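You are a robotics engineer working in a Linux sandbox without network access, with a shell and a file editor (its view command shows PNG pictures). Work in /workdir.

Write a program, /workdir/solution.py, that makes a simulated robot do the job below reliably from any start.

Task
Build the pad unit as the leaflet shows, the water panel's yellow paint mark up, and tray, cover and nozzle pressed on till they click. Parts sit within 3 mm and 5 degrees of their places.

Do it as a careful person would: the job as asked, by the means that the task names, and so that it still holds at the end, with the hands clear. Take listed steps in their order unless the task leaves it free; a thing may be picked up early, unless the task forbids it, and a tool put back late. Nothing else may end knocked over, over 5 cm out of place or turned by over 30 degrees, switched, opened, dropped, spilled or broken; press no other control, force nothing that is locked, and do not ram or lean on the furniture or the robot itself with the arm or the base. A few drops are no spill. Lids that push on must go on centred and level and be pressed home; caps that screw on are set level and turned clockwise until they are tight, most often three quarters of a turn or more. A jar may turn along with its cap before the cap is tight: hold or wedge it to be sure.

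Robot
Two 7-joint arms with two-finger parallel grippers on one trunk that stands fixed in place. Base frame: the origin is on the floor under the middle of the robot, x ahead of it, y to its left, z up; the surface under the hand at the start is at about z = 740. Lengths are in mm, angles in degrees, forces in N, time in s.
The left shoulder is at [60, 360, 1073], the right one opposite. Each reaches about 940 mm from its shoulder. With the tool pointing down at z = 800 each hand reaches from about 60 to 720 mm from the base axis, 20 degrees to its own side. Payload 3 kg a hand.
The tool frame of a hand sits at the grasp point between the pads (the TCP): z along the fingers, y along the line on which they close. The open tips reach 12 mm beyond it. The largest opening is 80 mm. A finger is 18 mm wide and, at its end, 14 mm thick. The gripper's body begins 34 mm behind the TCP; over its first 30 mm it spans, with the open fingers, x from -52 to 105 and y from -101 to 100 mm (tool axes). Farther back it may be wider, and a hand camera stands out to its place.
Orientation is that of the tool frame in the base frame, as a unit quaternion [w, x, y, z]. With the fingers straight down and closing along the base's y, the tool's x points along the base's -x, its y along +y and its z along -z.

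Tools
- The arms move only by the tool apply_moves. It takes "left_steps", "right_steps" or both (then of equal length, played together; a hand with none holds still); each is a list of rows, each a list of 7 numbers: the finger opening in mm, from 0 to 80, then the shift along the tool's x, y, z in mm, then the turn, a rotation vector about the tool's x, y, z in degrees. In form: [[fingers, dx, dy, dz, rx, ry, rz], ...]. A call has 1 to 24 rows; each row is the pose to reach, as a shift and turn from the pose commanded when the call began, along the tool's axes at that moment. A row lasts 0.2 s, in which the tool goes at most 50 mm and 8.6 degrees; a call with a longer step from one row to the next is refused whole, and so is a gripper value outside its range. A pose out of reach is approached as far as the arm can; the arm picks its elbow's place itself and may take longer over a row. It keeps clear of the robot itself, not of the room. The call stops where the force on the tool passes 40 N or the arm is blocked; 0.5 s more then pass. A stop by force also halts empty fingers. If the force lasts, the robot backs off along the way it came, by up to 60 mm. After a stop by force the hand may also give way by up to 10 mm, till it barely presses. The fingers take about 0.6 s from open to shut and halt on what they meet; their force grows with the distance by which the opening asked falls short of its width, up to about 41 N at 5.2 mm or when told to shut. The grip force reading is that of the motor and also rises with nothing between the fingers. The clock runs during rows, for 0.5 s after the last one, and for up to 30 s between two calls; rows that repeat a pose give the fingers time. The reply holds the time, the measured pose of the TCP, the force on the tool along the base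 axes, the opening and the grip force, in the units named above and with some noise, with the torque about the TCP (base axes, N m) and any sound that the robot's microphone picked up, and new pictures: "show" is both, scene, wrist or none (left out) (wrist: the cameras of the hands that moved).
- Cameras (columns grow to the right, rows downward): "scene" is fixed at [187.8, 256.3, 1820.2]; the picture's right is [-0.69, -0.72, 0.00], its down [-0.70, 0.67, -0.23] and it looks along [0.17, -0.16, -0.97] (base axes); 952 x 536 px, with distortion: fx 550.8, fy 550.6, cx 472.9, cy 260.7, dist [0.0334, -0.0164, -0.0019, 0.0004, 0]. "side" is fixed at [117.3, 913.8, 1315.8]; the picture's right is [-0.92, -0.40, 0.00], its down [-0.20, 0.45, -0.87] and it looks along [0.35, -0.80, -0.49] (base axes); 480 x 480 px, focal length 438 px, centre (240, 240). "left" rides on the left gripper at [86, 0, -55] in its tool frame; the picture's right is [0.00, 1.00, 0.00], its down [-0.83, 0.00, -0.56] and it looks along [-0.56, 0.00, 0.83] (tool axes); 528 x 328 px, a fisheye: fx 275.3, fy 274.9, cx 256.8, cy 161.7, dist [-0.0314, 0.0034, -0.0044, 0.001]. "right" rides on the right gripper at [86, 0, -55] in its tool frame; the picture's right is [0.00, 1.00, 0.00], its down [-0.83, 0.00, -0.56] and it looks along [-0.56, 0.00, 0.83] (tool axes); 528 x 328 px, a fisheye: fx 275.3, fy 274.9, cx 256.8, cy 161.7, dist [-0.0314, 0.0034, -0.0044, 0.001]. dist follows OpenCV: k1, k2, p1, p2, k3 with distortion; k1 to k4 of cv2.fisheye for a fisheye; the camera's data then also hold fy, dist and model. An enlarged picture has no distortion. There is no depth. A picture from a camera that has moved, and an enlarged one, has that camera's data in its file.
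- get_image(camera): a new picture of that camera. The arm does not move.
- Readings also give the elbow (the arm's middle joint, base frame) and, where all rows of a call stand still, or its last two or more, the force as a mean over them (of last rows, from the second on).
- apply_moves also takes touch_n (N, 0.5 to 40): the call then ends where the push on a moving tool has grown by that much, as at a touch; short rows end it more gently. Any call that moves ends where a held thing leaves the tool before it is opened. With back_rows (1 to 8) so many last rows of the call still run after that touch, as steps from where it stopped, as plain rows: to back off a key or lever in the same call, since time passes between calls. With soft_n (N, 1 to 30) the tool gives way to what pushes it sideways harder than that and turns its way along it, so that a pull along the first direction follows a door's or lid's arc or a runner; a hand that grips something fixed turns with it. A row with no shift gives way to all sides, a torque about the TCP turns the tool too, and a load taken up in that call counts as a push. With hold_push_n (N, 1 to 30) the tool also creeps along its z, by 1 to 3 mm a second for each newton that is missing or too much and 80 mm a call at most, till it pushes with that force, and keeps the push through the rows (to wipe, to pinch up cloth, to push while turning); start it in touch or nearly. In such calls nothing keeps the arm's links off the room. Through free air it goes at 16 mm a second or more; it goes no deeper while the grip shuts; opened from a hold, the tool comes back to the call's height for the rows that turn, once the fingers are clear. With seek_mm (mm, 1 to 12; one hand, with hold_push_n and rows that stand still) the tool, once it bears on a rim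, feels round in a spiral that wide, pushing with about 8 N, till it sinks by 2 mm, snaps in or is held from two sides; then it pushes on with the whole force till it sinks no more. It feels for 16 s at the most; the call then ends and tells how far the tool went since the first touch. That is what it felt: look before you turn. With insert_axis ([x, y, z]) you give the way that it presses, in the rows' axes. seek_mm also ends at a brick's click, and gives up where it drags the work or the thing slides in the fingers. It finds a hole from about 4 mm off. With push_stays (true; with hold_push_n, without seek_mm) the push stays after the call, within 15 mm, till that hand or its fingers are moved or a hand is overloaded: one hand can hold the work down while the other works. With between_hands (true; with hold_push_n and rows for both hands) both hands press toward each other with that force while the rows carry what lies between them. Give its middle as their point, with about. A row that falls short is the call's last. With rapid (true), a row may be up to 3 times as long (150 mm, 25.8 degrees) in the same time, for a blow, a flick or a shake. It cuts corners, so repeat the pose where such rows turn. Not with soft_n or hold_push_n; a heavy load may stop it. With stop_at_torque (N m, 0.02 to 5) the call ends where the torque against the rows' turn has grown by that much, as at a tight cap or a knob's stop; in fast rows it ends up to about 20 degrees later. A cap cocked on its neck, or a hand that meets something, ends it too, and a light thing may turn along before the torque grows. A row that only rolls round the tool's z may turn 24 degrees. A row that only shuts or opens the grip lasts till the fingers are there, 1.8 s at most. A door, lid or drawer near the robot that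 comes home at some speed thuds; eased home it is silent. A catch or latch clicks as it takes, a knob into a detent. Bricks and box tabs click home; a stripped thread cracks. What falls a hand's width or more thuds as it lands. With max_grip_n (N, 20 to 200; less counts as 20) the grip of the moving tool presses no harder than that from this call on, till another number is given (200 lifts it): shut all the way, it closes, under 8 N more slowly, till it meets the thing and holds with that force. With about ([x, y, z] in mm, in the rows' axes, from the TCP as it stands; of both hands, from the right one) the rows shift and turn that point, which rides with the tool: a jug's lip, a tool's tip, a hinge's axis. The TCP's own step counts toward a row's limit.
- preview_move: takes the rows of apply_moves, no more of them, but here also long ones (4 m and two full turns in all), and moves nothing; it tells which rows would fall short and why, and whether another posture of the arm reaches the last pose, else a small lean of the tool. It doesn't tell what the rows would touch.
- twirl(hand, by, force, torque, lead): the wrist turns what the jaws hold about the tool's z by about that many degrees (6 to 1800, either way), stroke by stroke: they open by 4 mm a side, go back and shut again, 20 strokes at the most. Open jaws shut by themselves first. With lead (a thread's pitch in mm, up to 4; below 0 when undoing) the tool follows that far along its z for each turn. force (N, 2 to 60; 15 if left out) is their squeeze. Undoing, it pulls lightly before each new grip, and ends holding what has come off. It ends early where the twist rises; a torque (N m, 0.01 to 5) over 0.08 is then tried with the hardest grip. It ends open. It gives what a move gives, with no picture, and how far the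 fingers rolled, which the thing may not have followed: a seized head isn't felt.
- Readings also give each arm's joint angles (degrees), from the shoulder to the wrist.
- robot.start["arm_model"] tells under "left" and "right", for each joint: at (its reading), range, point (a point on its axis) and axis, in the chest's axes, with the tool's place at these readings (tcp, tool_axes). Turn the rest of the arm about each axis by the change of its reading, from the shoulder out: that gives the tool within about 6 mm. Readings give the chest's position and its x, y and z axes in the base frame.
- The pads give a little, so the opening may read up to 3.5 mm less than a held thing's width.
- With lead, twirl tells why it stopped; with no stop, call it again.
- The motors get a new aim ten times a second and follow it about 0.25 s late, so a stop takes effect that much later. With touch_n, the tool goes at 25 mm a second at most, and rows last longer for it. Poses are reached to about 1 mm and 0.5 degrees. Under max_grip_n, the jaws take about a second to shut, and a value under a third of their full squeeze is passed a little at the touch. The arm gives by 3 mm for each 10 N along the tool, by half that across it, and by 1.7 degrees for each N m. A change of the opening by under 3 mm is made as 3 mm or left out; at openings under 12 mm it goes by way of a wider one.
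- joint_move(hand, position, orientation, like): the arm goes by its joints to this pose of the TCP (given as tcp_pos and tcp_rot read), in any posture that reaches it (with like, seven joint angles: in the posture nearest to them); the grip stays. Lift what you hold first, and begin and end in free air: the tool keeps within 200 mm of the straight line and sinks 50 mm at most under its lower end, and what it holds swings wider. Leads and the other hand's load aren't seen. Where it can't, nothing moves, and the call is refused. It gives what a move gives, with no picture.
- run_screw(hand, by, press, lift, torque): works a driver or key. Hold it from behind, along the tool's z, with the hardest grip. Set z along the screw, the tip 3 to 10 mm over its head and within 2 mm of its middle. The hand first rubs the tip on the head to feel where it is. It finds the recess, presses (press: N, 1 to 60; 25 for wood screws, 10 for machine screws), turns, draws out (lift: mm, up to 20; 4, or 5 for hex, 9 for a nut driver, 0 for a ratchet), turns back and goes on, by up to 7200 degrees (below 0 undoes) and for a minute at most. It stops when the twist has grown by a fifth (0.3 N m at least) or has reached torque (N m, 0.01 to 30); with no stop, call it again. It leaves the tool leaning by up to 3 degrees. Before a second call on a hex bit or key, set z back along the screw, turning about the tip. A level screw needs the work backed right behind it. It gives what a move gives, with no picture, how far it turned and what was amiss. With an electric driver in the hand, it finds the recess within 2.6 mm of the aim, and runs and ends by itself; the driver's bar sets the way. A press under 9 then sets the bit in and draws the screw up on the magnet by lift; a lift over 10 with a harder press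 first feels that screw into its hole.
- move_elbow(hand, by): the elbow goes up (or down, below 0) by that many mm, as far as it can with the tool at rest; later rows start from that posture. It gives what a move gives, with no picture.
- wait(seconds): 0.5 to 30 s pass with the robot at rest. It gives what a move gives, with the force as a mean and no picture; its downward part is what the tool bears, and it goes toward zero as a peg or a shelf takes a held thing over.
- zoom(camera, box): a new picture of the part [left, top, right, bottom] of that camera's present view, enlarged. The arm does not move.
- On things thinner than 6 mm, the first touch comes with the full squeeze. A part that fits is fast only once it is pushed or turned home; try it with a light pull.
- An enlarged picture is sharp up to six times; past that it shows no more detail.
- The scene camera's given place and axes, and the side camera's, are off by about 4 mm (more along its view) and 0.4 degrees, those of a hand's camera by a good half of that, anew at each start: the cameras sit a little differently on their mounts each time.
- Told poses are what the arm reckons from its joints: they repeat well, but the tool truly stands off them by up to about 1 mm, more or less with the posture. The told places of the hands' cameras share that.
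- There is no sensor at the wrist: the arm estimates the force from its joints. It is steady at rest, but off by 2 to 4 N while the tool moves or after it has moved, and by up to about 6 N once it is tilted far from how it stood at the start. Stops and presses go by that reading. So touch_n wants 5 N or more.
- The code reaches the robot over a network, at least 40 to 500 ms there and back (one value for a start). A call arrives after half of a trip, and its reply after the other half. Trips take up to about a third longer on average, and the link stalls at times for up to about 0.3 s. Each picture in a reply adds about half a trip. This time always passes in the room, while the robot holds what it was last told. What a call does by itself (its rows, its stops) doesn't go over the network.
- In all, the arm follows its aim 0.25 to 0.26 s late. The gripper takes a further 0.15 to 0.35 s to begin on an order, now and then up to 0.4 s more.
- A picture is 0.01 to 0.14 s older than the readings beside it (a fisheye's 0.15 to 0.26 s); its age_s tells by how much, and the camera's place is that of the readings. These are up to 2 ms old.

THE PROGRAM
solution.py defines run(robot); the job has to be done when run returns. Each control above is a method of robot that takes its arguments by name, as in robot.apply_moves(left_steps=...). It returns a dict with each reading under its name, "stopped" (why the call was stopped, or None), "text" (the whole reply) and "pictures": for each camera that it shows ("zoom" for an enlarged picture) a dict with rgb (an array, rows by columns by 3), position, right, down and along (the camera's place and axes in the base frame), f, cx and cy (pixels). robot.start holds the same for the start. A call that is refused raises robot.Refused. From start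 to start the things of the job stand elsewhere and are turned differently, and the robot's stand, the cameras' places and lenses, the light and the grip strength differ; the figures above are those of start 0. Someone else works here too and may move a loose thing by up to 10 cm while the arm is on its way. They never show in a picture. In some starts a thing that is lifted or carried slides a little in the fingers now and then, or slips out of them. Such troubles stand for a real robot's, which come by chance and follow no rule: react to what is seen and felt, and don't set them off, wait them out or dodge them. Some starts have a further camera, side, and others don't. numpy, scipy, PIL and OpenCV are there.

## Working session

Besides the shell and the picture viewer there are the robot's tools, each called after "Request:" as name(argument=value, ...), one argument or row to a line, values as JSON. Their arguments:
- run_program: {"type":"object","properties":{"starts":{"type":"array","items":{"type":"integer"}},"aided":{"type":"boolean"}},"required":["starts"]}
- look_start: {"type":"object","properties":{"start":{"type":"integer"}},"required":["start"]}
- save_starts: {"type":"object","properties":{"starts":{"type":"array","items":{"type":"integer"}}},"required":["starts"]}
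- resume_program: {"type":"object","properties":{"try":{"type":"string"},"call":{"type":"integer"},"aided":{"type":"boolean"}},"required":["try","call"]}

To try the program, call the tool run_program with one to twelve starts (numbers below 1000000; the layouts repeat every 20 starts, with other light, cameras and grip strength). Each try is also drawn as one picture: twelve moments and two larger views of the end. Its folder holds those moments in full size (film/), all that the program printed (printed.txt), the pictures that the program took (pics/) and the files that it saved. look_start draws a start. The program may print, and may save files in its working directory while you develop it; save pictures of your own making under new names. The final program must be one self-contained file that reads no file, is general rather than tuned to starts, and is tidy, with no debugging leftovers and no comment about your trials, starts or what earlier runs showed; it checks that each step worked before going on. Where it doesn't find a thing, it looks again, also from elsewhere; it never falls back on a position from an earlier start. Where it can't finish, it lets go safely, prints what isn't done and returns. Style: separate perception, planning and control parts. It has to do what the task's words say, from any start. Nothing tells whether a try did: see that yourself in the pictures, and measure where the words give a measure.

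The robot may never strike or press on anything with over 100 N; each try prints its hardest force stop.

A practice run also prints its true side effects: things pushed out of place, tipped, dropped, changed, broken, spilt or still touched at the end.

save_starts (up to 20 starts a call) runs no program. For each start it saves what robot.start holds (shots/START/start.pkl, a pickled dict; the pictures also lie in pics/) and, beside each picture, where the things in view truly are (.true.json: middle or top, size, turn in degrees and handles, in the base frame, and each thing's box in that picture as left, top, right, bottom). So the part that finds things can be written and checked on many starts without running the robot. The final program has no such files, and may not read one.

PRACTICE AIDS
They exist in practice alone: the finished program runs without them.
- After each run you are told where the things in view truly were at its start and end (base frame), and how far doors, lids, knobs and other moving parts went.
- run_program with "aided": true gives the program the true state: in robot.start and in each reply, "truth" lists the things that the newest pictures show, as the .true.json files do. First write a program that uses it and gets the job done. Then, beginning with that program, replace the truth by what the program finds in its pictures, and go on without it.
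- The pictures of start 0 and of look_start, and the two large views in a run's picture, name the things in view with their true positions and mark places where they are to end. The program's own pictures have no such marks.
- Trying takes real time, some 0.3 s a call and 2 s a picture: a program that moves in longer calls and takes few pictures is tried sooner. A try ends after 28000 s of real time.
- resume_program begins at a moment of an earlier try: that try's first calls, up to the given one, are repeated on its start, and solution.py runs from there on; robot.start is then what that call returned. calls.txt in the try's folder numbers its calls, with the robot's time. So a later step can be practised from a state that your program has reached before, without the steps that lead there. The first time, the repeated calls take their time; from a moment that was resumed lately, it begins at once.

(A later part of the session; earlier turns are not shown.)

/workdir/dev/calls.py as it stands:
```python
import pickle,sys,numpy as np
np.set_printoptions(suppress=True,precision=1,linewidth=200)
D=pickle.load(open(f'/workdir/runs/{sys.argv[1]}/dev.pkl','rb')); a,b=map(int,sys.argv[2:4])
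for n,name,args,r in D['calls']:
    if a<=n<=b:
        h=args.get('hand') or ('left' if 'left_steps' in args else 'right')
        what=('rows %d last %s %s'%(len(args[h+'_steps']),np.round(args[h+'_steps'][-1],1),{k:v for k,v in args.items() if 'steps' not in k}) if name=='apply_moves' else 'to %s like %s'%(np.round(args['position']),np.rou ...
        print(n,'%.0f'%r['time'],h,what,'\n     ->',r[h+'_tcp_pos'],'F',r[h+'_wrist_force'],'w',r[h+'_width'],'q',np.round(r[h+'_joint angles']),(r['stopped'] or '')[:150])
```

```bash
cd /workdir && cat src/50_planning.py src/25_robot.py
```

```text
# ==================================================================================================
# Planning
# ==================================================================================================

LEAST_GAP = 2.0
ROOMY = 30.0          # a gap that counts as plenty
TRAVEL_GAP = 22.0     # the gap kept on the way
BACK_OFF = 80.0       # how far from a grasp the hand stops to look
HOVER = 35.0          # how far above the unit a part is lined up
SHORTLIST = 40        # how many candidates are worked out in full


@dataclass
class Plan:
    hand: object
    grasp: Grasp
    cost: float
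    pick: np.ndarray             # the posture before the grasp
    target: np.ndarray = None    # where the part is to go
    place: np.ndarray = None     # the posture above that place


def cheapest(plans):
    return min((plan for plan in plans if np.isfinite(plan.cost)), key=lambda plan: plan.cost, default=None)


def threading(part, grasp):
    """Poses about the unit's mouth by which a part that is held at one end goes in: first the free end,
    drawn back from its wall, then, with that end against its wall, the held one. Each sways as it does."""
    end = np.sign(grasp.tool[1, 3])
    foot = shift(0, end * part.foot[1], part.foot[2])
    stations = np.array([(5, 5, 0), (3, 5, -4), (-10, 5, -4), (-11, 3, part.play[1]), (-14, -10, part.play[1]),
                         (-15, -15, 0)])     # the heights of the free and the held end, and how far out the free one is
    steps = []
    for first, last, count, sway in zip(stations, stations[1:], (4, 24, 5, 24, 4), (0, 3, 0, 1.8, 0)):
        for n in range(1, count + 1):
            free, held, outward = first + (last - first) * n / count
            tilt = turn(X, end * np.degrees((held - free) / (2 * part.foot[1])))
            steps.append(shift(sway * np.sin(np.pi * n / 4), -end * outward, held) @ foot @ tilt @ inv(foot))
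    return steps


def righting(part, T):
    """Ways to set the fingertips beside the rim of a part that lies on its side, and the shifts by which
    they then tip it over its lower edge."""
    side = np.sign(T[2, 0])
    rim, edge = np.multiply(part.rim, (side, 1, 1)), np.multiply(part.foot, (-side, 0, 1))
    grasps = [Grasp(pose(rim) @ axes(-side * X, Y) @ turn(Y, tilt) @ shift(9 * side, 0, -FINGER_TIP) @ turn(Z, flip), 0, 44)
              for tilt in (-15, 0, 15) for flip in (0, 180)]
    lever = T[:3, :3] @ (rim - edge)
    return grasps, [pose(apply(turn(np.cross(T[:3, 2], Z), angle), lever) - lever) for angle in range(2, 60, 2)]


class Planner:
    """Finds grasps, viewpoints and routes that keep the arms clear of everything."""

    def __init__(self, world, hands):
        self.world, self.hands = world, hands
        self.tried = []          # tool poses of grasps, so that one that fails is not chosen again and again

    def obstacles(self, hand, without=(), other_arm=True):
        solids = ROBOT_STAND
        if BASE in self.world:
            solids += self.world.solids((*without, hand.load)) + KEEP_OUT.at(self.world.board)
        else:
            solids += box((250, 1200), 1200, (0, BOARD_TOP + 258))
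        return solids + self.other(hand).solids() if other_arm else solids

    def other(self, hand):
        return next(other for other in self.hands if other is not hand)

    @staticmethod
    def link_clearance(arm, q, obstacles):
        """The least gap of the links from the elbow on, at each posture."""
        balls = arm.balls(q)[:, 3:].reshape(-1, 3)
        return (obstacles.distances(balls).min(0).reshape(len(q), -1) - arm.RADII[3:]).min(1)

    def clearance(self, arm, q, moving, obstacles):
        return np.minimum(obstacles.clearance(moving, arm.forward(q)[0], ROOMY), self.link_clearance(arm, q, obstacles))

    @staticmethod
    def postures(arm, tools):
        """The easiest posture for each tool pose, and its margin."""
        seeds = [arm.middle + [0, 0, 0, 0, roll, 0, 0] for roll in (-60, 60)]
        q, margin = arm.solve(np.repeat(tools, 2, 0), np.tile(seeds, (len(tools), 1)), 30, easy=True)
        best = 2 * np.arange(len(tools)) + (arm.strain(q) + 25 / margin.clip(0.1, 35)).reshape(-1, 2).argmin(1)
        return q[best], margin[best]

    def strokes(self, arm, starts, ends, openings, obstacles):
        """The cost of each straight move of the tool, and the posture to begin it in."""
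        starts, ends = np.array(starts), np.array(ends)
        stations = np.array([starts + (ends - starts) * share for share in (0, 0.5, 0.8, 1)])
        room, cost, first = np.full(len(ends), ROOMY), np.full(len(ends), np.inf), np.zeros((len(ends), 7))
        for T, opening in itertools.product(stations[::-1], np.unique(openings)):
            same = (openings == opening) & (room > LEAST_GAP)
            room[same] = np.minimum(room[same], obstacles.clearance(closing_solids(opening), T[same], ROOMY))

        def weigh(which, start):
            q, margin, gap = start, np.inf, room[which]
            for T in stations:
                q, reached = arm.solve(T[which], q, 5)
                margin, gap = np.minimum(margin, reached), np.minimum(gap, self.link_clearance(arm, q, obstacles))
            total = 20 / gap.clip(0.1) + 25 / margin.clip(0.1, 35) + arm.strain(q) / 2
            better = (gap > LEAST_GAP) & (margin > 5) & (total < cost[which])
            cost[which[better]], first[which[better]] = total[better], start[better]
            return (margin > -90) & ((gap < room[which] - 3) | (margin < 20))

        free = np.flatnonzero(room > LEAST_GAP)
        if len(free):
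            q = self.postures(arm, starts[free])[0]
            cramped = weigh(free, q)
            for angle in (-30, -15, 15, 30) if cramped.any() else ():
                weigh(free[cramped], arm.solve(starts[free[cramped]], arm.swivelled(q[cramped], angle))[0])
        return cost, first

    def grasp_costs(self, hand, grasps, places, obstacles, lift=None):
        """The cost and the first posture for each grasp (rows) at each of the part's places (columns).

        The hand comes along its fingers to take the part, or from `lift` mm above to leave it."""
        stances = [grasp.stance(lift is None) for grasp in grasps]
        ends = (np.array(places) @ np.array([tool for tool, _ in stances])[:, None]).reshape(-1, 4, 4)
        starts = ends @ shift(z=-BACK_OFF) if lift is None else shift(z=lift) @ ends
        openings = np.repeat([opening for _, opening in stances], len(places))
        cost, q = self.strokes(hand.arm, starts, ends, openings, obstacles)
        for tool in self.tried:
            cost += 1.5 * (np.abs((ends - tool)[:, :3] @ np.diag([25, 25, 25, 1])).max((1, 2)) < 7)
        return cost.reshape(len(grasps), -1), q.reshape(len(grasps), -1, 7)

    def equal_turns(self, part):
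        """The turns that make no difference to the part as it stands."""
        upright = angle_between(self.world[part][:3, 2], Z) < 10
        return [turn(Z, angle) for angle in (part.turns if upright else (0,))]

    def transfer(self, part, grasps, targets, lift):
        """The best way to take the part from where it lies to one of the targets."""
        plans, here, turns = [], self.world[part], self.equal_turns(part)
        for hand in self.hands:
            obstacles = self.obstacles(hand, [part], other_arm=False)
            pick, before = self.grasp_costs(hand, grasps, [here @ same for same in turns], obstacles)
            pick += [[grasp.cost + max(0, -hand.side * grasp.tool[1, 3]) / 80] for grasp in grasps]
            best = np.transpose(np.unravel_index(pick.argsort(None)[:SHORTLIST], pick.shape))
            best = [(i, j) for i, j in best if np.isfinite(pick[i, j])]
            if best:
                turned = [replace(grasps[i], tool=turns[j] @ grasps[i].tool) for i, j in best]
                place, above = self.grasp_costs(hand, turned, targets, obstacles, lift)
                for (i, j), grasp, costs, postures in zip(best, turned, place, above):
                    costs = pick[i, j] + costs + np.abs(postures - before[i, j]).max(1) / 150
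                    k = costs.argmin()
                    plans.append(Plan(hand, grasp, costs[k], before[i, j], targets[k], postures[k]))
                    plans[-1].parts = (grasp.cost, pick[i, j] - grasp.cost, costs[k] - pick[i, j])  #D
        return cheapest(plans)

    def reach(self, part, grasps, hands, other_arm, onward=None):
        """The best way to put a hand to a part where it is, and then, if so asked, to shift it onward."""
        plans, place = [], self.world[part]
        tools, openings = place @ np.array([grasp.tool for grasp in grasps]), [grasp.opening for grasp in grasps]
        for hand in hands:
            cost, q = self.grasp_costs(hand, grasps, [place], self.obstacles(hand, [part], other_arm))
            if onward is not None:
                cost[:, 0] += self.strokes(hand.arm, tools, onward @ tools, openings, self.obstacles(hand, [part], False))[0]
            plans += [Plan(hand, grasp, cost[i, 0] + grasp.cost, q[i, 0]) for i, grasp in enumerate(grasps)]
        return cheapest(plans)

    def free_places(self, part, targets, lift):
        """Places on the board with room about them, from which the part is easily mounted."""
        here = self.world[part]
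        heading = np.degrees(np.arctan2(-here[0, 1], here[1, 1]))
        places = np.array([shift(*apply(self.world.board, (x, y, 0))) @ turn(Z, heading + angle) @ part.rests[0]
                           for x in range(-120, 121, 40) for y in range(-360, 361, 40) for angle in range(0, 360, 45)])
        rim = box((170, 400), 600, (0, 99)).mirrored(X) + box(400, (420, 600), (0, 99)).mirrored(Y)
        on_board = rim.at(self.world.board).clearance(part.solids, places, 20) > 10
        room = self.world.solids([part]).clearance(part.solids, places, 90) * on_board
        way = np.linalg.norm(places[:, :3, 3] - here[:3, 3], axis=1)
        places = [places[i] for i in np.argsort(way / 10 - room)[:2 * SHORTLIST] if room[i] > 15]
        if len(self.equal_turns(part)) > 8:
            return places
        cost = np.full(len(places), np.inf)
        for hand in self.hands if places else ():
            obstacles = self.obstacles(hand, [part], other_arm=False)
            mounting = self.grasp_costs(hand, part.grasps, targets, obstacles, lift)[0].min(1, keepdims=True)
            mounting += [[grasp.cost] for grasp in part.grasps]
            cost = np.minimum(cost, (self.grasp_costs(hand, part.grasps, places, obstacles)[0] + mounting).min(0))
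        return [place for place, own in zip(places, cost) if own < cost.min() + 2]

    def viewpoints(self, hand, target, distances, elevations, judge, keep_clear=Solids()):
        """Postures from which the hand's camera looks at the target, the best first.

        `judge` gives the cost of a view by the camera's pose."""
        ways = [direction(heading, elevation) for heading in range(0, 360, 20) for elevation in elevations]
        mounts = [turn(Z, roll) @ turn(X, -8) @ inv(CAMERA_MOUNT) for roll in (0, 90, 180, 270)]
        tools = np.array([pose(target + way * distance) @ axes(-way, Z) @ mount
                          for way in ways for distance in distances for mount in mounts])
        obstacles, moving = self.obstacles(hand) + keep_clear, hand.tool_solids()
        cost, q = np.full(len(tools), np.inf), np.zeros((len(tools), 7))
        free = np.flatnonzero(obstacles.clearance(moving, tools, ROOMY) > TRAVEL_GAP + 5)
        if len(free):
            q[free], margin = self.postures(hand.arm, tools[free])
            good = (margin > 8) & (self.link_clearance(hand.arm, q[free], obstacles) > TRAVEL_GAP + 5)
            cost[free] = np.where(good, 25 / margin.clip(1, 35) + hand.arm.strain(q[free]), np.inf)
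        easier = 4 * np.arange(len(cost) // 4) + cost.reshape(-1, 4).argmin(1)
        easier = easier[np.isfinite(cost[easier])]
        cost = cost[easier] + [judge(tool @ CAMERA_MOUNT) for tool in tools[easier]]
        log('views', hand.name, len(easier), [(np.round((tools[easier[i]] @ CAMERA_MOUNT)[:3, 3] - target).astype(int).tolist(), round(float(judge(tools[easier[i]] @ CAMERA_MOUNT)), 1), round(float(cost[i]), 1)) for i in cost.argsort()[:3]])  #D
        return q[easier[cost.argsort()]]

    def way_out(self, hand):
        """Where a short straight move takes the hand to be clear of things; None if it is clear."""
        obstacles, moving, here = self.obstacles(hand), hand.tool_solids(), hand.pose
        if self.clearance(hand.arm, hand.joints[None], moving, obstacles)[0] > TRAVEL_GAP:
            return None
        back = -here[:3, 2]
        ways = unit([back, Z, back + Z, back - X, Z - X, Z + X, back + hand.side * Y])
        tools = np.array([shift(*way * length) @ here for way in ways for length in np.linspace(5, BACK_OFF, 8)])
        q, margin = hand.arm.solve(tools, hand.joints)
        gaps = np.reshape([obstacles.clearance(moving, tools, ROOMY),
                           self.link_clearance(hand.arm, q, obstacles).clip(max=ROOMY)], (2, len(ways), -1))
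        merit = (gaps.mean(2) + 10 * gaps.min(2).clip(max=LEAST_GAP)).sum(0) + 100 * (margin[7::8] > 0)
        merit[0] += 8
        return tools[8 * merit.argmax() + 7]

    def route(self, hand, goal):
        """Postures from the present one to the goal, with free straight lines between them."""
        arm, obstacles, moving = hand.arm, self.obstacles(hand), hand.tool_solids()
        nodes = np.array([hand.joints, goal])
        ends = arm.forward(nodes)[0][:, :3, 3]
        at_ends = self.clearance(arm, nodes, moving, obstacles)

        def free(a, b):
            q = np.linspace(a, b, int(np.abs(a - b).max() / 2) + 3)
            away = np.linalg.norm(arm.forward(q)[0][:, None, :3, 3] - ends, axis=2)
            needed = np.minimum(TRAVEL_GAP, (at_ends - 1 - 0.2 * np.abs(at_ends) + 0.1 * away).min(1))
            return (self.clearance(arm, q, moving, obstacles) >= needed).all()

        if free(*nodes):
            return nodes
        offsets = [shift(x, y * hand.side, z) for x, y in (*itertools.product((0, -90, -180), (0, 140)), (60, 0), (0, -70))
                   for z in (0, 60, 140, 240, 340)]
        seeds = np.linspace(*nodes, 5)
        detours = np.array([offset @ T for T in arm.forward(seeds)[0] for offset in offsets])
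        q, margin = arm.solve(detours, np.repeat(seeds, len(offsets), 0), 20)
        nodes = np.r_[nodes, q[(margin > 5) & (self.clearance(arm, q, moving, obstacles) > TRAVEL_GAP)]]
        tips = arm.forward(nodes)[0][:, :3, 3]
        length = np.linalg.norm(tips[:, None] - tips, axis=2) + 2 * np.abs(nodes[:, None] - nodes).max(2) + 40
        queue, done = [(0.0, 0.0, [0])], set()
        for _ in range(2000):
            while queue and queue[0][2][-1] in done:
                heapq.heappop(queue)
            if not queue:
                break
            _, cost, path = heapq.heappop(queue)
            last = path[-1]
            if len(path) > 1 and not free(nodes[path[-2]], nodes[last]):
                continue
            if last == 1:
                return nodes[path]
            done.add(last)
            for n in set(range(len(nodes))) - done:
                so_far = cost + length[last, n]
                heapq.heappush(queue, (so_far + 1.5 * length[n, 1] * (n != 1), so_far, path + [n]))
        log('route', at_ends, len(nodes), len(done), np.round(nodes[:2]))  #D
        raise Refusal(f"no free way for the {hand.name} hand")


# ==================================================================================================
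# The model of the robot
# ==================================================================================================

DOWN = axes(-Z, Y)
CAMERA_MOUNT = shift(86, 0, -55) @ axes((-0.5628, 0, 0.8266), np.array([-0.8266, 0, -0.5628]))
FINGER_TIP = 12.0
GRIPPER_BODY = (box(22, 102, (-150, -34)) + box(33, 40, (-108, -70)) + cylinder(46, (-150, -108))
                + box((-53, -30), 17, (-80, -43))
                + box((75, 110), 13, (-81, -46)) + box((30, 80), 6, (-112, -66)))
ROBOT_STAND = (box((-250, 200), 520, (0, 745)) + box((-250, -80), 80, (0, 2000))
               + cylinder(100, (740, 1130)).at(shift(60, 360)).mirrored(Y))


def gripper_solids(opening):
    finger = box(9, (0, 14), (-8, FINGER_TIP)) + box(10, (3, 20), (-21, -8)) + box(11, (6, 26), (-34, -21))
    return GRIPPER_BODY + finger.at(shift(y=opening / 2)).mirrored(Y)


def closing_solids(opening):
    """The gripper, with the room that its fingers sweep as they close."""
    return gripper_solids(opening) + box(9, opening / 2, (-8, FINGER_TIP))


class Arm:
    """The kinematics of one arm. Each method works on many postures at once."""

    EASY = np.array([0, 0, 0, 115, 0, 70, 0.0])
    RADII = np.array([70, 70, 70, 85, 60, 60, 50, 40, 42, 54, 54, 50, 48, 48, 48.0])

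    def __init__(self, start, name):
        model = start["arm_model"][name]
        chest = pose(start["chest position"], np.array(start["chest axes"]).T)
        self.at = np.array(model["at"])
        self.low, self.high = np.array(model["range"]).T
        self.points = apply(chest, model["point"])
        self.axes = unit(model["axis"]) @ chest[:3, :3].T
        self.tool = chest @ pose(model["tcp"]) @ axes(model["tool_axes"][2], np.array(model["tool_axes"][1]))
        self.sense = np.sign(self.axes[0, 2])       # the arms are mirror images of each other
        self.cross = np.cross(np.eye(3)[None], self.axes[:, None])
        self.middle = np.r_[self.EASY[:6], (self.low[6] + self.high[6]) / 2]

    def forward(self, q):
        """The tool's pose, and a point on each joint's axis with that axis."""
        angle = np.radians(q - self.at)[..., None, None]
        turns = np.eye(3) + np.sin(angle) * self.cross + (1 - np.cos(angle)) * (self.cross @ self.cross)
        links = np.tile(np.eye(4), (len(q), 7, 1, 1))
        links[..., :3, :3] = turns
        links[..., :3, 3] = self.points - (turns @ self.points[..., None])[..., 0]
        for joint in range(1, 7):
            links[:, joint] = links[:, joint - 1] @ links[:, joint]
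        points = (links[..., :3, :3] @ self.points[..., None])[..., 0] + links[..., :3, 3]
        return links[:, 6] @ self.tool, points, (links[..., :3, :3] @ self.axes[..., None])[..., 0]

    def margin(self, q):
        """How far the joints are from their limits; a stretched elbow counts as one."""
        return np.minimum(np.minimum(q - self.low, self.high - q).min(1), q[:, 3] - 35)

    def strain(self, q):
        """How contorted the postures are."""
        return (((q - self.middle) / [150, 90, 70, 120, 110, 70, 170]) ** 2).sum(1)

    def solve(self, targets, seeds, rounds=12, easy=False):
        """Postures that reach the targets, and their margins (-90 where there is none).

        They are the nearest to the seeds, as the robot finds them on a straight move, or, if
        `easy`, those with the elbow on top."""
        q = np.array(np.broadcast_to(seeds, (len(targets), 7)), float)
        for left in range(rounds, -1, -1):
            tool, points, ways = self.forward(q)
            turns = targets[:, :3, :3] @ tool[:, :3, :3].swapaxes(1, 2)
            error = np.c_[(targets - tool)[:, :3, 3] / 300, Rotation.from_matrix(turns).as_rotvec()]
            if not left:
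                break
            J = np.concatenate([np.cross(ways, tool[:, None, :3, 3] - points) / 300, ways], 2).swapaxes(1, 2)
            inverse = np.linalg.solve(J @ J.swapaxes(1, 2) + 5e-4 * np.eye(6), J).swapaxes(1, 2)
            pull = np.zeros_like(q)
            if easy and left > 6:
                pull[:, 2] = -0.7 * np.radians(q[:, 2])
            step = np.degrees(pull + (inverse @ (error[..., None] - J @ pull[..., None]))[..., 0])
            q += step * np.minimum(1, 20 / np.abs(step).max(1, keepdims=True).clip(1e-9))
            if easy:
                q[:, 6] = (q[:, 6] - self.middle[6] + 180) % 360 - 180 + self.middle[6]
            q[:, :6] = q[:, :6].clip(self.low[:6], self.high[:6])
        return q, np.where(np.linalg.norm(error, axis=1) < 0.003, self.margin(q), -90.0)

    def swivelled(self, q, angle):
        """The postures with the elbow swung round the line from the shoulder to the wrist."""
        points, signs = self.forward(q)[1], [self.sense, 1, self.sense]
        swing = Rotation.from_rotvec(unit(points[:, 4] - points[:, 1]) * angle, degrees=True)
        shoulder = Rotation.from_euler("ZYZ", q[:, :3] * signs, degrees=True)
        one = (swing * shoulder).as_euler("ZYZ", degrees=True) * signs
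        other = (one * [1, -1, 1] + [360, 180, 360]) % 360 - 180
        return np.c_[np.where(np.abs(one[:, 2:]) < 90, one, other), q[:, 3:]]

    def balls(self, q):
        """The middles of the balls, of sizes RADII, that cover the arm's links."""
        tool, points, ways = self.forward(q)
        shoulder, elbow, wrist = points[:, 1], points[:, 3], points[:, 4]
        along = ways[:, 4] * np.sign((ways[:, 4] * (wrist - elbow)).sum(1, keepdims=True))
        upper = [shoulder + (points[:, 2] - shoulder) * share for share in (0, 0.35, 0.7)]
        lower = [wrist - along * back + self.sense * ways[:, 5] * aside
                 for back, aside in ((330, 0), (260, 0), (200, 40), (140, 70), (70, 80), (0, 70), (0, 15), (0, -15))]
        head = [tool[:, :3, 3] - tool[:, :3, 2] * back for back in (155, 200, 245)]
        return np.stack(upper + [elbow] + lower + head, 1)
```

```bash
cd /workdir && for s in 66 69 57 65; do echo "== $s"; grep -n "TROUBLE\|refusal\|diverted" runs/030_start$s/log.txt | cut -c1-220; done; grep -A14 "def panel_outline" src/29_shapes.py; cat dev/panelstat.py
```

```text
== 66
223:410   568 TROUBLE joint_move was refused: it found no way there; nothing moved
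224:410   568 TROUBLE joint_move was refused: it found no way there; nothing moved
225:410   568 TROUBLE joint_move was refused: it found no way there; nothing moved
== 69
53: 40    39 TROUBLE the strainer is no longer where it was
85: 94   116 TROUBLE joint_move was refused: it found no way there; nothing moved
183:331   422 TROUBLE joint_move was refused: it found no way there; nothing moved
== 57
195:358   473 TROUBLE the right hand fell 18 mm and 1 degrees short
197:360   478 TROUBLE the right hand fell 18 mm and 1 degrees short
210:381   513 TROUBLE the fingers closed to 0 mm on the nozzle
270:444   616 TROUBLE the nozzle slipped out of the fingers
== 65
75: 80    90 TROUBLE the frame is no longer where it was
def panel_outline():
    x, y, z = 20.5, 126.5, 123
    edges = (mirrored([straight((x, y, -z), (x, y, z), 36)], X, Y) + mirrored([straight((x, -y, z), (x, y, z), 36)], X, Z)
             + mirrored([straight((-x, y, z), (x, y, z), 45)], Y, Z))
    return Outline(box(x, y, z), edges, (), colour(warm=(-0.6, -0.18), rough=(0.45, 9)), ragged=True,
                   token=([straight((side, -45, z - 5), (side, 45, z - 5), 99)[0] for side in (-x, 0, x)], WARM),
                   reversal=turn(Y, 180), reversible=True)


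def tray_outline():
    tubes = np.arange(-2.5, 3) * 37.7
    body = (box((20.5, 22), 126.6, (-38.5, 0)).mirrored(X) + box((20.5, 22), 120.3, (-50, -38)).mirrored(X)
            + box(20.5, (125.2, 126.6), (-27, 0)).mirrored(Y) + box(20.5, 125.5, (-26.8, -24.8))
            + box((-35, -22), 112, (-1.8, 0)) + box((22, 35), (3.5, 112), (-1.8, 0)).mirrored(Y)
            + box(16.3, (126.6, 131), (-2.6, -0.8)).mirrored(Y))
# panelstat.py half runs...: single-look error of the panel, against truth, with a loosened prior
exec(open('/workdir/dev/rp.py').read())
import re
if os.environ.get('PATCH'): exec(open(os.environ['PATCH']).read())
rows=[]
for run in map(os.path.basename,sys.argv[1:]):
    second=False
    for l in open(f'runs/{run}/log.txt'):
        if 'second panel' in l: second=True
        m=re.search(r'#(\d+) follow \S+ (\w+) panel [\d.]+ d\S+ T-B\[([^\]]+)\] y\S+ t\S+; frame ([\d.]+) d\S+ T-B\[([^\]]+)\]',l)
        if not m or float(m[4])<0.5: continue
        i=int(m[1]); W,T,pics,parts=load_fit(run,i)
        mid=lambda X,p,z: apply(X[p],[0,0,z])
        tp=mid(T,PANEL,0)+np.array(m[3].split(),float); tf=mid(T,FRAME,134.8)+np.array(m[5].split(),float)
        P=T.copy(); P.loosen([PANEL],spread(2.5,1.0),P[PANEL]); R=fit(P,pics,parts); X=R.world
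        err=(mid(X,PANEL,0)-tp)-(mid(X,FRAME,134.8)-tf); old=(mid(T,PANEL,0)-tp)-(mid(T,FRAME,134.8)-tf)
        h=tp[2]-938
        rows.append((run,i,0 if h>200 else 1 if h>60 else 2,*err,*old,R.support[PANEL],*X.doubt(PANEL,FRAME,mid(X,PANEL,0)[None])))
a=np.array([r[2:] for r in rows])
for k in range(3):
    b=a[a[:,0]==k]; print(k,len(b),'mean',b[:,1:4].mean(0),'rms',np.sqrt((b[:,1:4]**2).mean(0)),'max',np.abs(b[:,1:4]).max(0),'| logged rms',np.sqrt((b[:,4:7]**2).mean(0)),'support %.2f min %.2f'%(b[:,7].mean(),b[:,7].min()),'doubt',b[:,8:].mean(0))
pickle.dump(rows,open('/tmp/ps_%s.pkl'%os.path.basename(os.environ.get('PATCH','now')),'wb'))
```

```bash
cd /workdir && sed -n 205,235p runs/030_start66/log.txt | cut -c1-330; echo; sed -n 76,92p runs/030_start69/log.txt | cut -c1-330; echo; sed -n 176,188p runs/030_start69/log.txt | cut -c1-330; grep -n "efused" runs/030_start66/calls.txt runs/030_start69/calls.txt | cut -c1-400; cat dev/devtail.py | head -120
```

```text
384   526 #81 follow 0.82:0*,0.82:-5,0.83:-10 l nozzle 0.82 d0.2/0.1 T-B[-0.5  0.2  0.1] y38.0 t90
384   526 moved by 0.2
389   534 #82 follow 0.00:0,0.00:-3,0.00:-6 NONE l nozzle 0.36 d1.4/1.7 T-B[-27.7  94.8   0.1] y72.0 t90
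391   534 #83 identify l nozzle 0.57 d0.6/0.0 T-B[-1.6 -0.5  0.2] y72.0 t90
391   534    in view 1.00 support 0.57
391   534    distinction 0.058
391   534 #84 identify l nozzle 0.80 d2.2/18.5 T-B[-0.2 -0.5 -0. ] y72.0 t90
391   534    in view 1.00 support 0.80
391   534    distinction 0.137
391   534 moved by 110.4
392   539 plan nozzle ('left', '10.9', array([   3.,    0.,   22., -127.,   -0.,  127.]), 30.5, array([ 52.,  18.,   0., 133.,  -0.,  29.,  33.]), array([ 491.,   33., 1110.]))
394   542 follow left 2 1.1s 11.0 want [ 52  18   0 133   0  29  33] off 1.2
396   543 #85 follow 0.83:1*,0.83:-4,0.83:-9 l nozzle 0.83 d0.1/0.2 T-B[-0.2 -0.4 -0. ] y72.0 t90
396   543 moved by 0.1
401   551 #86 follow 0.81:0*,0.82:-5,0.82:-11 l nozzle 0.81 d0.1/0.0 T-B[-0.2 -0.4 -0. ] y72.0 t90
401   551 moved by 0.1
403   555 grip left nozzle 15.6 37.4 [-0.3 -1.3  1.3]
407   561 #87 follow 0.82:-1*,0.82:-8,0.82:-14 l nozzle 0.82 d0.3/0.3 T-B[-1.   0.7 -0.2] y72.0 t90
410   568 TROUBLE joint_move was refused: it found no way there; nothing moved
410   568 TROUBLE joint_move was refused: it found no way there; nothing moved
410   568 TROUBLE joint_move was refused: it found no way there; nothing moved
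414   576 follow left 4 7.8s 100.0 want [ 52  21   0 133   1  26  33] off 0.5
416   577 #88 follow 0.82:2*,0.82:-6,0.82:-14 l nozzle 0.82 d0.1/0.1 T-B[-0.4  0.1  0.2] y72.0 t91
423   592 follow left 4 6.0s 79.0 want [-28 -32   0 131   0  81 -28] off 0.2
426   595 #89 follow 0.84:-0*,0.84:-4,0.84:-8 s nozzle 0.84 d0.6/0.0 T-B[-0.8  0.9  0.4] y72.0 t90
426   595 plan nozzle ('left', '12.5', array([   3.,    0.,   22., -127.,   -0.,  127.]), 30.5, array([ 52.,  18.,   0., 133.,   0.,  29.,  33.]), array([ 491.,   33., 1110.]))
426   595 aside nozzle ('left', '5.6', array([   6.,    0.,    7., -127.,   -0.,  127.]), 30, array([ 53.,  16.,   0., 136.,   0.,  28.,  34.]), array([ 305., -118.,  762.]))
430   611 follow left 4 15.9s 80.0 want [ 53  16   0 136   0  28  34] off 3.3
432   612 #90 follow 0.82:1*,0.83:-4,0.83:-10 l nozzle 0.82 d0.2/0.1 T-B[-0.7  0.7  0.4] y72.0 t90
432   612 moved by 0.2
437   621 #91 follow 0.79:-1*,0.79:-7,0.79:-13 l nozzle 0.79 d0.1/0.0 T-B[-0.7  0.8  0.3] y72.0 t90

 79    95 moved by 1.3
 79    95 plan strainer ('right', '10.6', array([  0.,   0.,  24., 156.,  90.,   0.]), 54, array([ 57.,  13., -52., 146.,  23.,  28., 108.]), array([ 491., -116.,  758.]))
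 81    98 follow right 2 0.8s 3.0 want [ 57  13 -52 146  23  28 108] off 2.3
 83   100 #35 follow 0.82:2*,0.82:-3,0.83:-8 r strainer 0.82 d0.2/0.0 T-B[ 0.6  1.4 -0.6] y-102.0 t0
 83   100 moved by 0.2
 88   107 #36 follow 0.81:-1*,0.82:-5,0.81:-10 r strainer 0.81 d0.2/0.1 T-B[ 0.7  1.6 -0.5] y-102.0 t0
 88   107 moved by 0.2
 90   112 grip right strainer 36.1 31.1 [ 1.6 -0.6  2.8]
 94   116 #37 follow 0.76:-2*,0.77:-7,0.76:-14 r strainer 0.76 d0.7/0.3 T-B[ 0.9  1.1 -0. ] y-102.0 t0
 94   116 TROUBLE joint_move was refused: it found no way there; nothing moved
 99   127 follow right 3 7.2s 105.0 want [ 29  18   0 138   0  24  59] off 1.2
101   128 #38 follow 0.79:4*,0.80:-2,0.80:-9 r strainer 0.79 d0.6/0.1 T-B[-0.2  1.6 -0.3] y-10.0 t0; base 0.69 d0.5/0.0 T-B[-0.7  0.8 -0.2] y-90.0 t0
101   128 views left 3 [([-34, 191, 216], 7.8, 10.0), ([-44, 252, 136], 11.6, 13.6), ([-149, 125, 216], 11.6, 14.0)]
105   135 follow left 3 7.5s 114.0 want [ 24  13   0 145 114  58  21] off 1.2
109   136 #39 follow 0.84:10*,0.84:2,0.84:-5 lrs strainer 0.84 d0.5/0.2 T-B[-0.3  0.4 -0.3] y-10.0 t0; base 0.74 d0.4/0.1 T-B[-0.7  0.4 -0.2] y-90.0 t0
109   136   > strainer off [-1.1  0.5 44.1  0.3  0.2 -0.2] doubt [0.22 0.32 0.26] ('slid', array([-0.5, -0. ,  0.2,  0.3, -0.2,  0. ]))
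113   141 #40 follow 0.84:7*,0.84:-1,0.84:-8 lr strainer 0.84 d0.3/0.1 T-B[-0.8  1.6 -0.2] y-10.0 t0; base 0.70 d0.0/0.1 T-B[-0.7  0.4 -0.2] y-90.0 t0

314   402 #73 follow 0.83:26*,0.82:22,0.83:17 lrrrs panel 0.83 d0.3/0.0 T-B[0.1 1.4 1. ] y-90.0 t0; frame 0.82 d0.1/0.0 T-B[-0.2  0.6 -0. ] y-90.0 t0; base 0.62 d0.2/0.0 T-B[ 0.2 -0.1 -0.3] y-90.0 t0
314   402   > panel off [-0.3 -0.8 14.8  0.1  0.2  0.1] doubt [1.02 1.36 1.  ] ('slid', array([-0.4,  0. , -0.7, -0.1, -0.7,  0. ]))
315   407 down [-0.3 -0.9 -0.8] False [0.2 1.3 0.2]
321   408 #74 follow 0.81:27*,0.81:23,0.83:19 lrrrs panel 0.81 d0.2/0.0 T-B[-0.2  2.3  0.7] y-90.0 t0; frame 0.81 d0.1/0.1 T-B[-0.4  0.7 -0. ] y-90.0 t0; base 0.62 d0.1/0.0 T-B[ 0.1 -0.1 -0.3] y-90.0 t0
321   408   > panel off [-0.2 -0.7 -0.9 -0.2  0.2  0.1] doubt [1.04 1.44 1.07] ('slid', array([-0.6, -0. , -0.6, -0.1, -0.7,  0. ]))
330   415 #75 follow 0.77:46*,0.76:41,0.78:34 llrrrs panel 0.77 d0.4/0.2 T-B[0.  2.2 1. ] y-90.0 t0; frame 0.85 d0.4/0.0 T-B[-0.6  1.  -0. ] y-90.0 t0; base 0.58 d0.4/0.0 T-B[ 0.1  0.3 -0.3] y-90.0 t0
330   415   > FINAL False panel off [-0.7 -0.2 -1.2  0.   0.1  0.1] doubt [0.99 1.05 0.71]
331   422 TROUBLE joint_move was refused: it found no way there; nothing moved
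334   427 follow right 4 5.1s 87.0 want [-28 -32   0 131   0  81 -28] off 0.4
336   431 follow left 2 4.5s 73.0 want [-28 -32   0 131   0  81 -28] off 0.3
339   435 #76 follow 0.87:13*,0.87:7,0.87:2 s cover 0.87 d0.7/0.2 T-B[ 0.4  1.4 -0.6] y0.0 t0
340   435 #77 follow 0.84:23*,0.81:14,0.81:8 s tray 0.84 d0.4/0.1 T-B[-0.4  1.  -0.4] y95.0 t0
340   435    ends tray 0.159 0.938

import pickle, time, traceback
np.set_printoptions(suppress=True, linewidth=200, precision=2)
DEV={'calls':[],'fits':[],'n':0,'t':0,'truth':{}}
LOG=open('log.txt','w')
def log(*a): print('%3d %5.0f'%(DEV['n'],DEV['t']),*a,flush=True,file=LOG)
NAMES={'drain strainer':STRAINER,'short pad frame':FRAME,'small water panel':PANEL,'black water tray':TRAY,'splash cover':COVER,'feed nozzle':NOZZLE,'drain base':BASE}
def dev_call(link,name,args,reply):
    DEV['n']+=1; DEV['t']=link.readings.get('time',0)
    if name=='zoom':
        reply['pictures']['zoom']['n']=DEV['n']
        for t in reply.get('truth',[]):
            if t['name'] in NAMES: DEV['truth'][NAMES[t['name']]]=(DEV['n'],t)
    if name not in('zoom','wait'):
        DEV['calls'].append((DEV['n'],name,args,{k:v for k,v in reply.items() if k not in('pictures','text','truth')}))
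        extra=[l for l in reply['text'].split('\n') if not l.startswith(('time','left_','right_','chest','left joints','right joints')) and 'as much as was asked' not in l]
        if extra: log('TEXT',[l[:300] for l in extra])
_pi=Picture.__init__
def _init(self,data,*a): _pi(self,data,*a); self.n=data.get('n')
Picture.__init__=_init
def dev_name(k): return getattr(k,'name',k)
def dev_world(W): return dict(local={dev_name(k):v for k,v in W.local.items()},carrier={dev_name(k):dev_name(v) for k,v in W.carrier.items()},slot={dev_name(k):v for k,v in W.slot.items() if k in W or dev_name(k)!='pads'},covariance=W.covariance.astype(np.float32),mounted=[p.name for p in W.mounted])
CENTRE={BASE:52,STRAINER:12,FRAME:134.8,PANEL:0,TRAY:-25.5,COVER:-14.5,NOZZLE:7}
def dev_truth(W,part):
    if part not in DEV['truth'] or DEV['n']-DEV['truth'][part][0]>8: return ''
    t=DEV['truth'][part][1]; return ' T-B%s y%s t%s'%(np.round(np.array(t['centre'])-apply(W[part],[0,0,CENTRE[part]]),1),t['yaw'],t['tilt'])
def dev_fit(eyes,tag,W,pictures,parts,result,motion=None,frame=None):
    if tag=='follow':
        tag+=' '+','.join('%.2f:%.0f'%(r.support[parts[0]],r.evidence)+'*'*(r is result) for r in DEV['follow'])
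        if not result: result=DEV.get('rejected') or DEV['follow'][-1]; tag+=' NONE'
    DEV['rejected']=None
    trial=result.world; support={p:result.support.get(p,0) for p in parts}
    DEV['fits'].append(dict(tag=tag,motion=motion,frame=frame,pics=[(p.n,p.camera,p.screens.poses.astype(np.float32),p.screens.half) for p in pictures],parts=[p.name for p in parts],prior=dev_world(W),post=dev_world(trial),support={p.name:v for p,v in support.items()},widths={h.name:h.width for h in eyes.hands}))
    log('#%d'%(len(DEV['fits'])-1),tag,''.join(p.camera[0] for p in pictures),'; '.join('%s %.2f d%.1f/%.1f%s'%(p.name,support[p],*apart(W[p],trial[p]),dev_truth(trial,p)) for p in parts))
def dev_plan(tag,part,plan): log(tag,part.name,plan and (plan.hand.name,'%.1f'%plan.cost,np.round(twist(plan.grasp.tool)),plan.grasp.opening,np.round(plan.pick),None if plan.target is None else np.round(plan.target[:3,3])))
def dev_state(job,part,*more):
    W=job.world; log('  >',*more,part.name,'off',np.round(twist(inv(W.nearest_seat(part))@W[part]),1),'doubt',W.doubt(part,SUPPORT[part],apply(W[part],part.feet)),
        *[('slid',np.round(twist(h.held@h.grasp.tool),1)) for h in job.hands if h.load is part])
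_run=run
def run(robot):
    t=time.process_time()
    try: _run(robot)
    except Exception as e: traceback.print_exc(file=LOG); print('EXC',repr(e))
    log('cpu',time.process_time()-t)
    if 'truth' in robot.start:
        T={t['name']:t for t in robot.get_image(camera='scene').get('truth',[])}
        b=np.array((T.get('drain base') or DEV['truth'][BASE][1])['centre'])
        log('END base',b,*['%s %s'%(NAMES[k].name,np.array(t['centre'])-b) for k,t in T.items() if k in NAMES and NAMES[k] is not BASE])
    pickle.dump(dict(calls=DEV['calls'],fits=DEV['fits'],start={k:v for k,v in robot.start.items() if k!='pictures'}),open('dev.pkl','wb'))
```

```bash
cd /workdir && export OMP_NUM_THREADS=1; sed -n 405,416p runs/030_start66/calls.txt | cut -c1-300; python dev/calls.py 030_start66 405 415 | cut -c1-500; cat dev/lab.py; python dev/calls.py 030_start69 92 99 | cut -c1-500;  python dev/calls.py 030_start69 322 336 | cut -c1-500
```

```text
405 559.4 s apply_moves
406 560.6 s wait
407 560.8 s zoom
408 563.6 s joint_move
409 565.7 s joint_move
410 568.0 s joint_move
411 571.0 s joint_move
412 572.9 s joint_move
413 574.2 s joint_move
414 575.8 s joint_move
415 577.0 s wait
416 577.1 s zoom
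405 559 left rows 9 last [  0.  -0.   0. -70.  -0.   0.   0.] {} 
     -> [381.0, -49.5, 845.3] F [-0.7, -1.1, -0.5] w 15.6 q [ 52.  18.  -0. 134.   0.  29.  33.] 
408 564 left to [ 291.  -49. 1084.] like [ 58. -14.   3. 132.   1.  62.  42.] 
     -> [290.7, -49.5, 1084.8] F [1.0, -0.3, -0.6] w 15.6 q [ 55. -14.   5. 132.   2.  62.  41.] 
409 566 left to [ 404.   73. 1202.] like [ 34.  -7.   1. 106.  10. 102.  -7.] 
     -> [404.6, 73.1, 1201.3] F [0.5, 0.1, -0.9] w 15.6 q [ 34.  -7.   1. 106.  10. 101.  -7.] 
410 568 left to [ 415.  -23. 1207.] like [ 21.  22.  15.  76.  35. 126. -53.] 
     -> [414.5, -23.2, 1206.7] F [0.3, 2.5, -0.1] w 15.6 q [ 22.  22.  14.  76.  35. 126. -53.] 
411 571 left to [ 391.  -46. 1163.] like [ 37.   7.   7.  95.  18. 100. -10.] 
     -> [391.0, -45.7, 1162.3] F [0.5, 1.2, 0.4] w 15.6 q [ 32.   8.  12.  95.  17. 100. -10.] 
412 573 left to [ 381.  -49. 1164.] like [ 52.  -7.  -0. 113.   0.  74.  33.] 
     -> [380.9, -49.2, 1164.2] F [-0.3, -0.7, -0.9] w 15.6 q [ 46.  -8.   5. 114.   1.  74.  32.] 
413 574 left to [324. -59. 939.] like [ 48.   7.   6. 130.  11.  54.  18.] 
     -> [324.3, -58.8, 939.8] F [0.4, 0.0, 0.1] w 15.6 q [ 47.   7.   8. 130.  11.  54.  18.] 
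414 576 left to [381. -49. 824.] like [ 52.  21.   0. 133.   1.  26.  33.] 
     -> [381.3, -49.8, 824.7] F [-0.3, 0.9, -0.5] w 15.6 q [ 52.  21.   0. 133.   1.  27.  32.] 
# lab: a Job in the state of a logged fit, for trying the planner offline
import sys,glob,pickle,os,time
os.chdir('/workdir'); DEV={'t':0}
def log(*a): pass
def dev_call(*a): pass
for f in sorted(glob.glob('src/*.py')): exec(compile(open(f).read(),f,'exec'))
np.set_printoptions(suppress=True,precision=1,linewidth=200)
PARTS={p.name:p for p in (BASE,*ORDER)}
class Stub:
    class Refused(Exception): pass
def job_at(run,i,which='post'):
    D=pickle.load(open(f'runs/{run}/dev.pkl','rb')); F=D['fits'][i]; n=max(p[0] for p in F['pics'])
    r=Stub(); r.start=dict(D['start'],pictures=pickle.load(open('shots/0/start.pkl','rb'))['pictures'])
    job=Job(r); W=job.world; d=F[which]; K=lambda k:PARTS.get(k,k)
    for c in D['calls']:
        if c[0]<=n: job.link.readings.update(c[3])
    W.local={K(k):v for k,v in d['local'].items()}; W.carrier={K(k):K(v) for k,v in d['carrier'].items()}; W.slot={K(k):v for k,v in d['slot'].items()}
    W.covariance=d['covariance'].astype(float); W.mounted=[K(k) for k in d['mounted']]
    for h in job.hands:
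        h.command=h.told
        for p in ORDER:
            if W.carrier.get(p)==h.tool: h.load=p
    job.D=D
    return job
def show(plan): return plan and (plan.hand.name,'%.1f'%plan.cost,np.round(twist(plan.grasp.tool)),plan.grasp.opening,plan.grasp.aside,np.round(plan.pick),None if plan.target is None else np.round(plan.target[:3,3]))
92 116 right rows 9 last [  0.   0.  -0. -70.  -0.   0.  -0.] {} 
     -> [511.4, -350.7, 855.9] F [-0.1, -1.3, 0.7] w 36.1 q [ 54.  13. -49. 146.  21.  27. 109.] 
95 120 right rows 9 last [  0.    0.    0.1 -79.7  -0.   -0.    0. ] {} 
     -> [511.4, -350.8, 936.1] F [1.9, -1.1, -0.4] w 36.1 q [ 107.   14. -105.  145.   21.   40.  109.] 
96 121 right to [ 486. -315.  890.] like [ 78.   6. -71. 145.  14.  41.  87.] 
     -> [485.4, -315.6, 889.9] F [1.3, -1.1, 0.1] w 36.1 q [ 75.   6. -69. 145.  12.  42.  88.] 
97 123 right to [ 482. -276.  910.] like [ 48.  -1. -38. 146.   6.  42.  66.] 
     -> [481.3, -275.5, 910.0] F [0.9, -1.8, 1.6] w 36.1 q [ 59.  -2. -49. 146.   6.  42.  66.] 
98 125 right to [ 490. -256.  966.] like [ 18.  -9.  -5. 146.  -1.  43.  44.] 
     -> [490.6, -256.3, 967.0] F [1.9, -1.3, -0.9] w 36.1 q [ 19.  -9.  -6. 146.  -1.  43.  44.] 
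99 127 right to [ 490. -116.  826.] like [ 29.  18.   0. 138.   0.  24.  59.] 
     -> [490.1, -115.8, 826.4] F [0.9, -1.0, 2.3] w 36.1 q [ 28.  18.   2. 138.  -0.  24.  60.] 
322 411 left rows 3 last [65.  0.  0.  0.  0.  0.  0.] {} 
     -> [489.1, -114.2, 1049.4] F [0.5, 1.0, -0.1] w 65.0 q [ 46.  17.   2.  99.  -1.  64. -41.] 
323 414 left rows 9 last [ 65.  -0.  -0. -80.  -0.   0.  -0.] {} 
     -> [489.0, -114.6, 1129.4] F [-0.5, 1.7, -0.4] w 65.0 q [ 46.  15.   3.  90.  -1.  75. -41.] 
331 422 right to [ 235. -229. 1205.] like [ 60. -33.  20. 150. -49. 127. -42.] 
     -> [234.9, -229.1, 1204.7] F [-1.5, -1.2, 0.2] w 79.8 q [ 59. -34.  21. 150. -49. 126. -43.] 
332 423 right to [ 287. -415. 1166.] like [ 34. -55.   3. 162. -53. 110. -52.] 
     -> [286.2, -414.6, 1166.3] F [-0.2, -0.7, -0.6] w 79.8 q [ 33. -55.   4. 162. -53. 110. -53.] 
333 425 right to [ 293. -410. 1159.] like [ -5. -50.   5. 147. -12.  98. -34.] 
     -> [293.3, -409.9, 1160.0] F [1.0, 0.2, -0.1] w 79.8 q [ -5. -49.   4. 146. -12.  98. -33.] 
334 427 right to [ 400. -540. 1200.] like [-28. -32.  -0. 131.  -0.  81. -28.] 
     -> [399.7, -540.8, 1200.0] F [1.4, -0.5, 1.0] w 79.8 q [-28. -32.  -0. 130.   0.  81. -28.] 
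335 429 left to [ 568.  270. 1191.] like [  9.  -8.   1. 110.  -1.  78. -34.] 
     -> [568.0, 269.0, 1191.0] F [0.2, 2.0, 0.2] w 65.0 q [  9.  -8.   2. 110.  -1.  78. -34.] 
336 431 left to [ 400.  540. 1200.] like [-28. -32.  -0. 131.  -0.  81. -28.] 
     -> [399.7, 539.0, 1200.2] F [0.6, 0.6, -0.2] w 65.0 q [-28. -32.  -0. 131.  -0.  81. -28.] 
```

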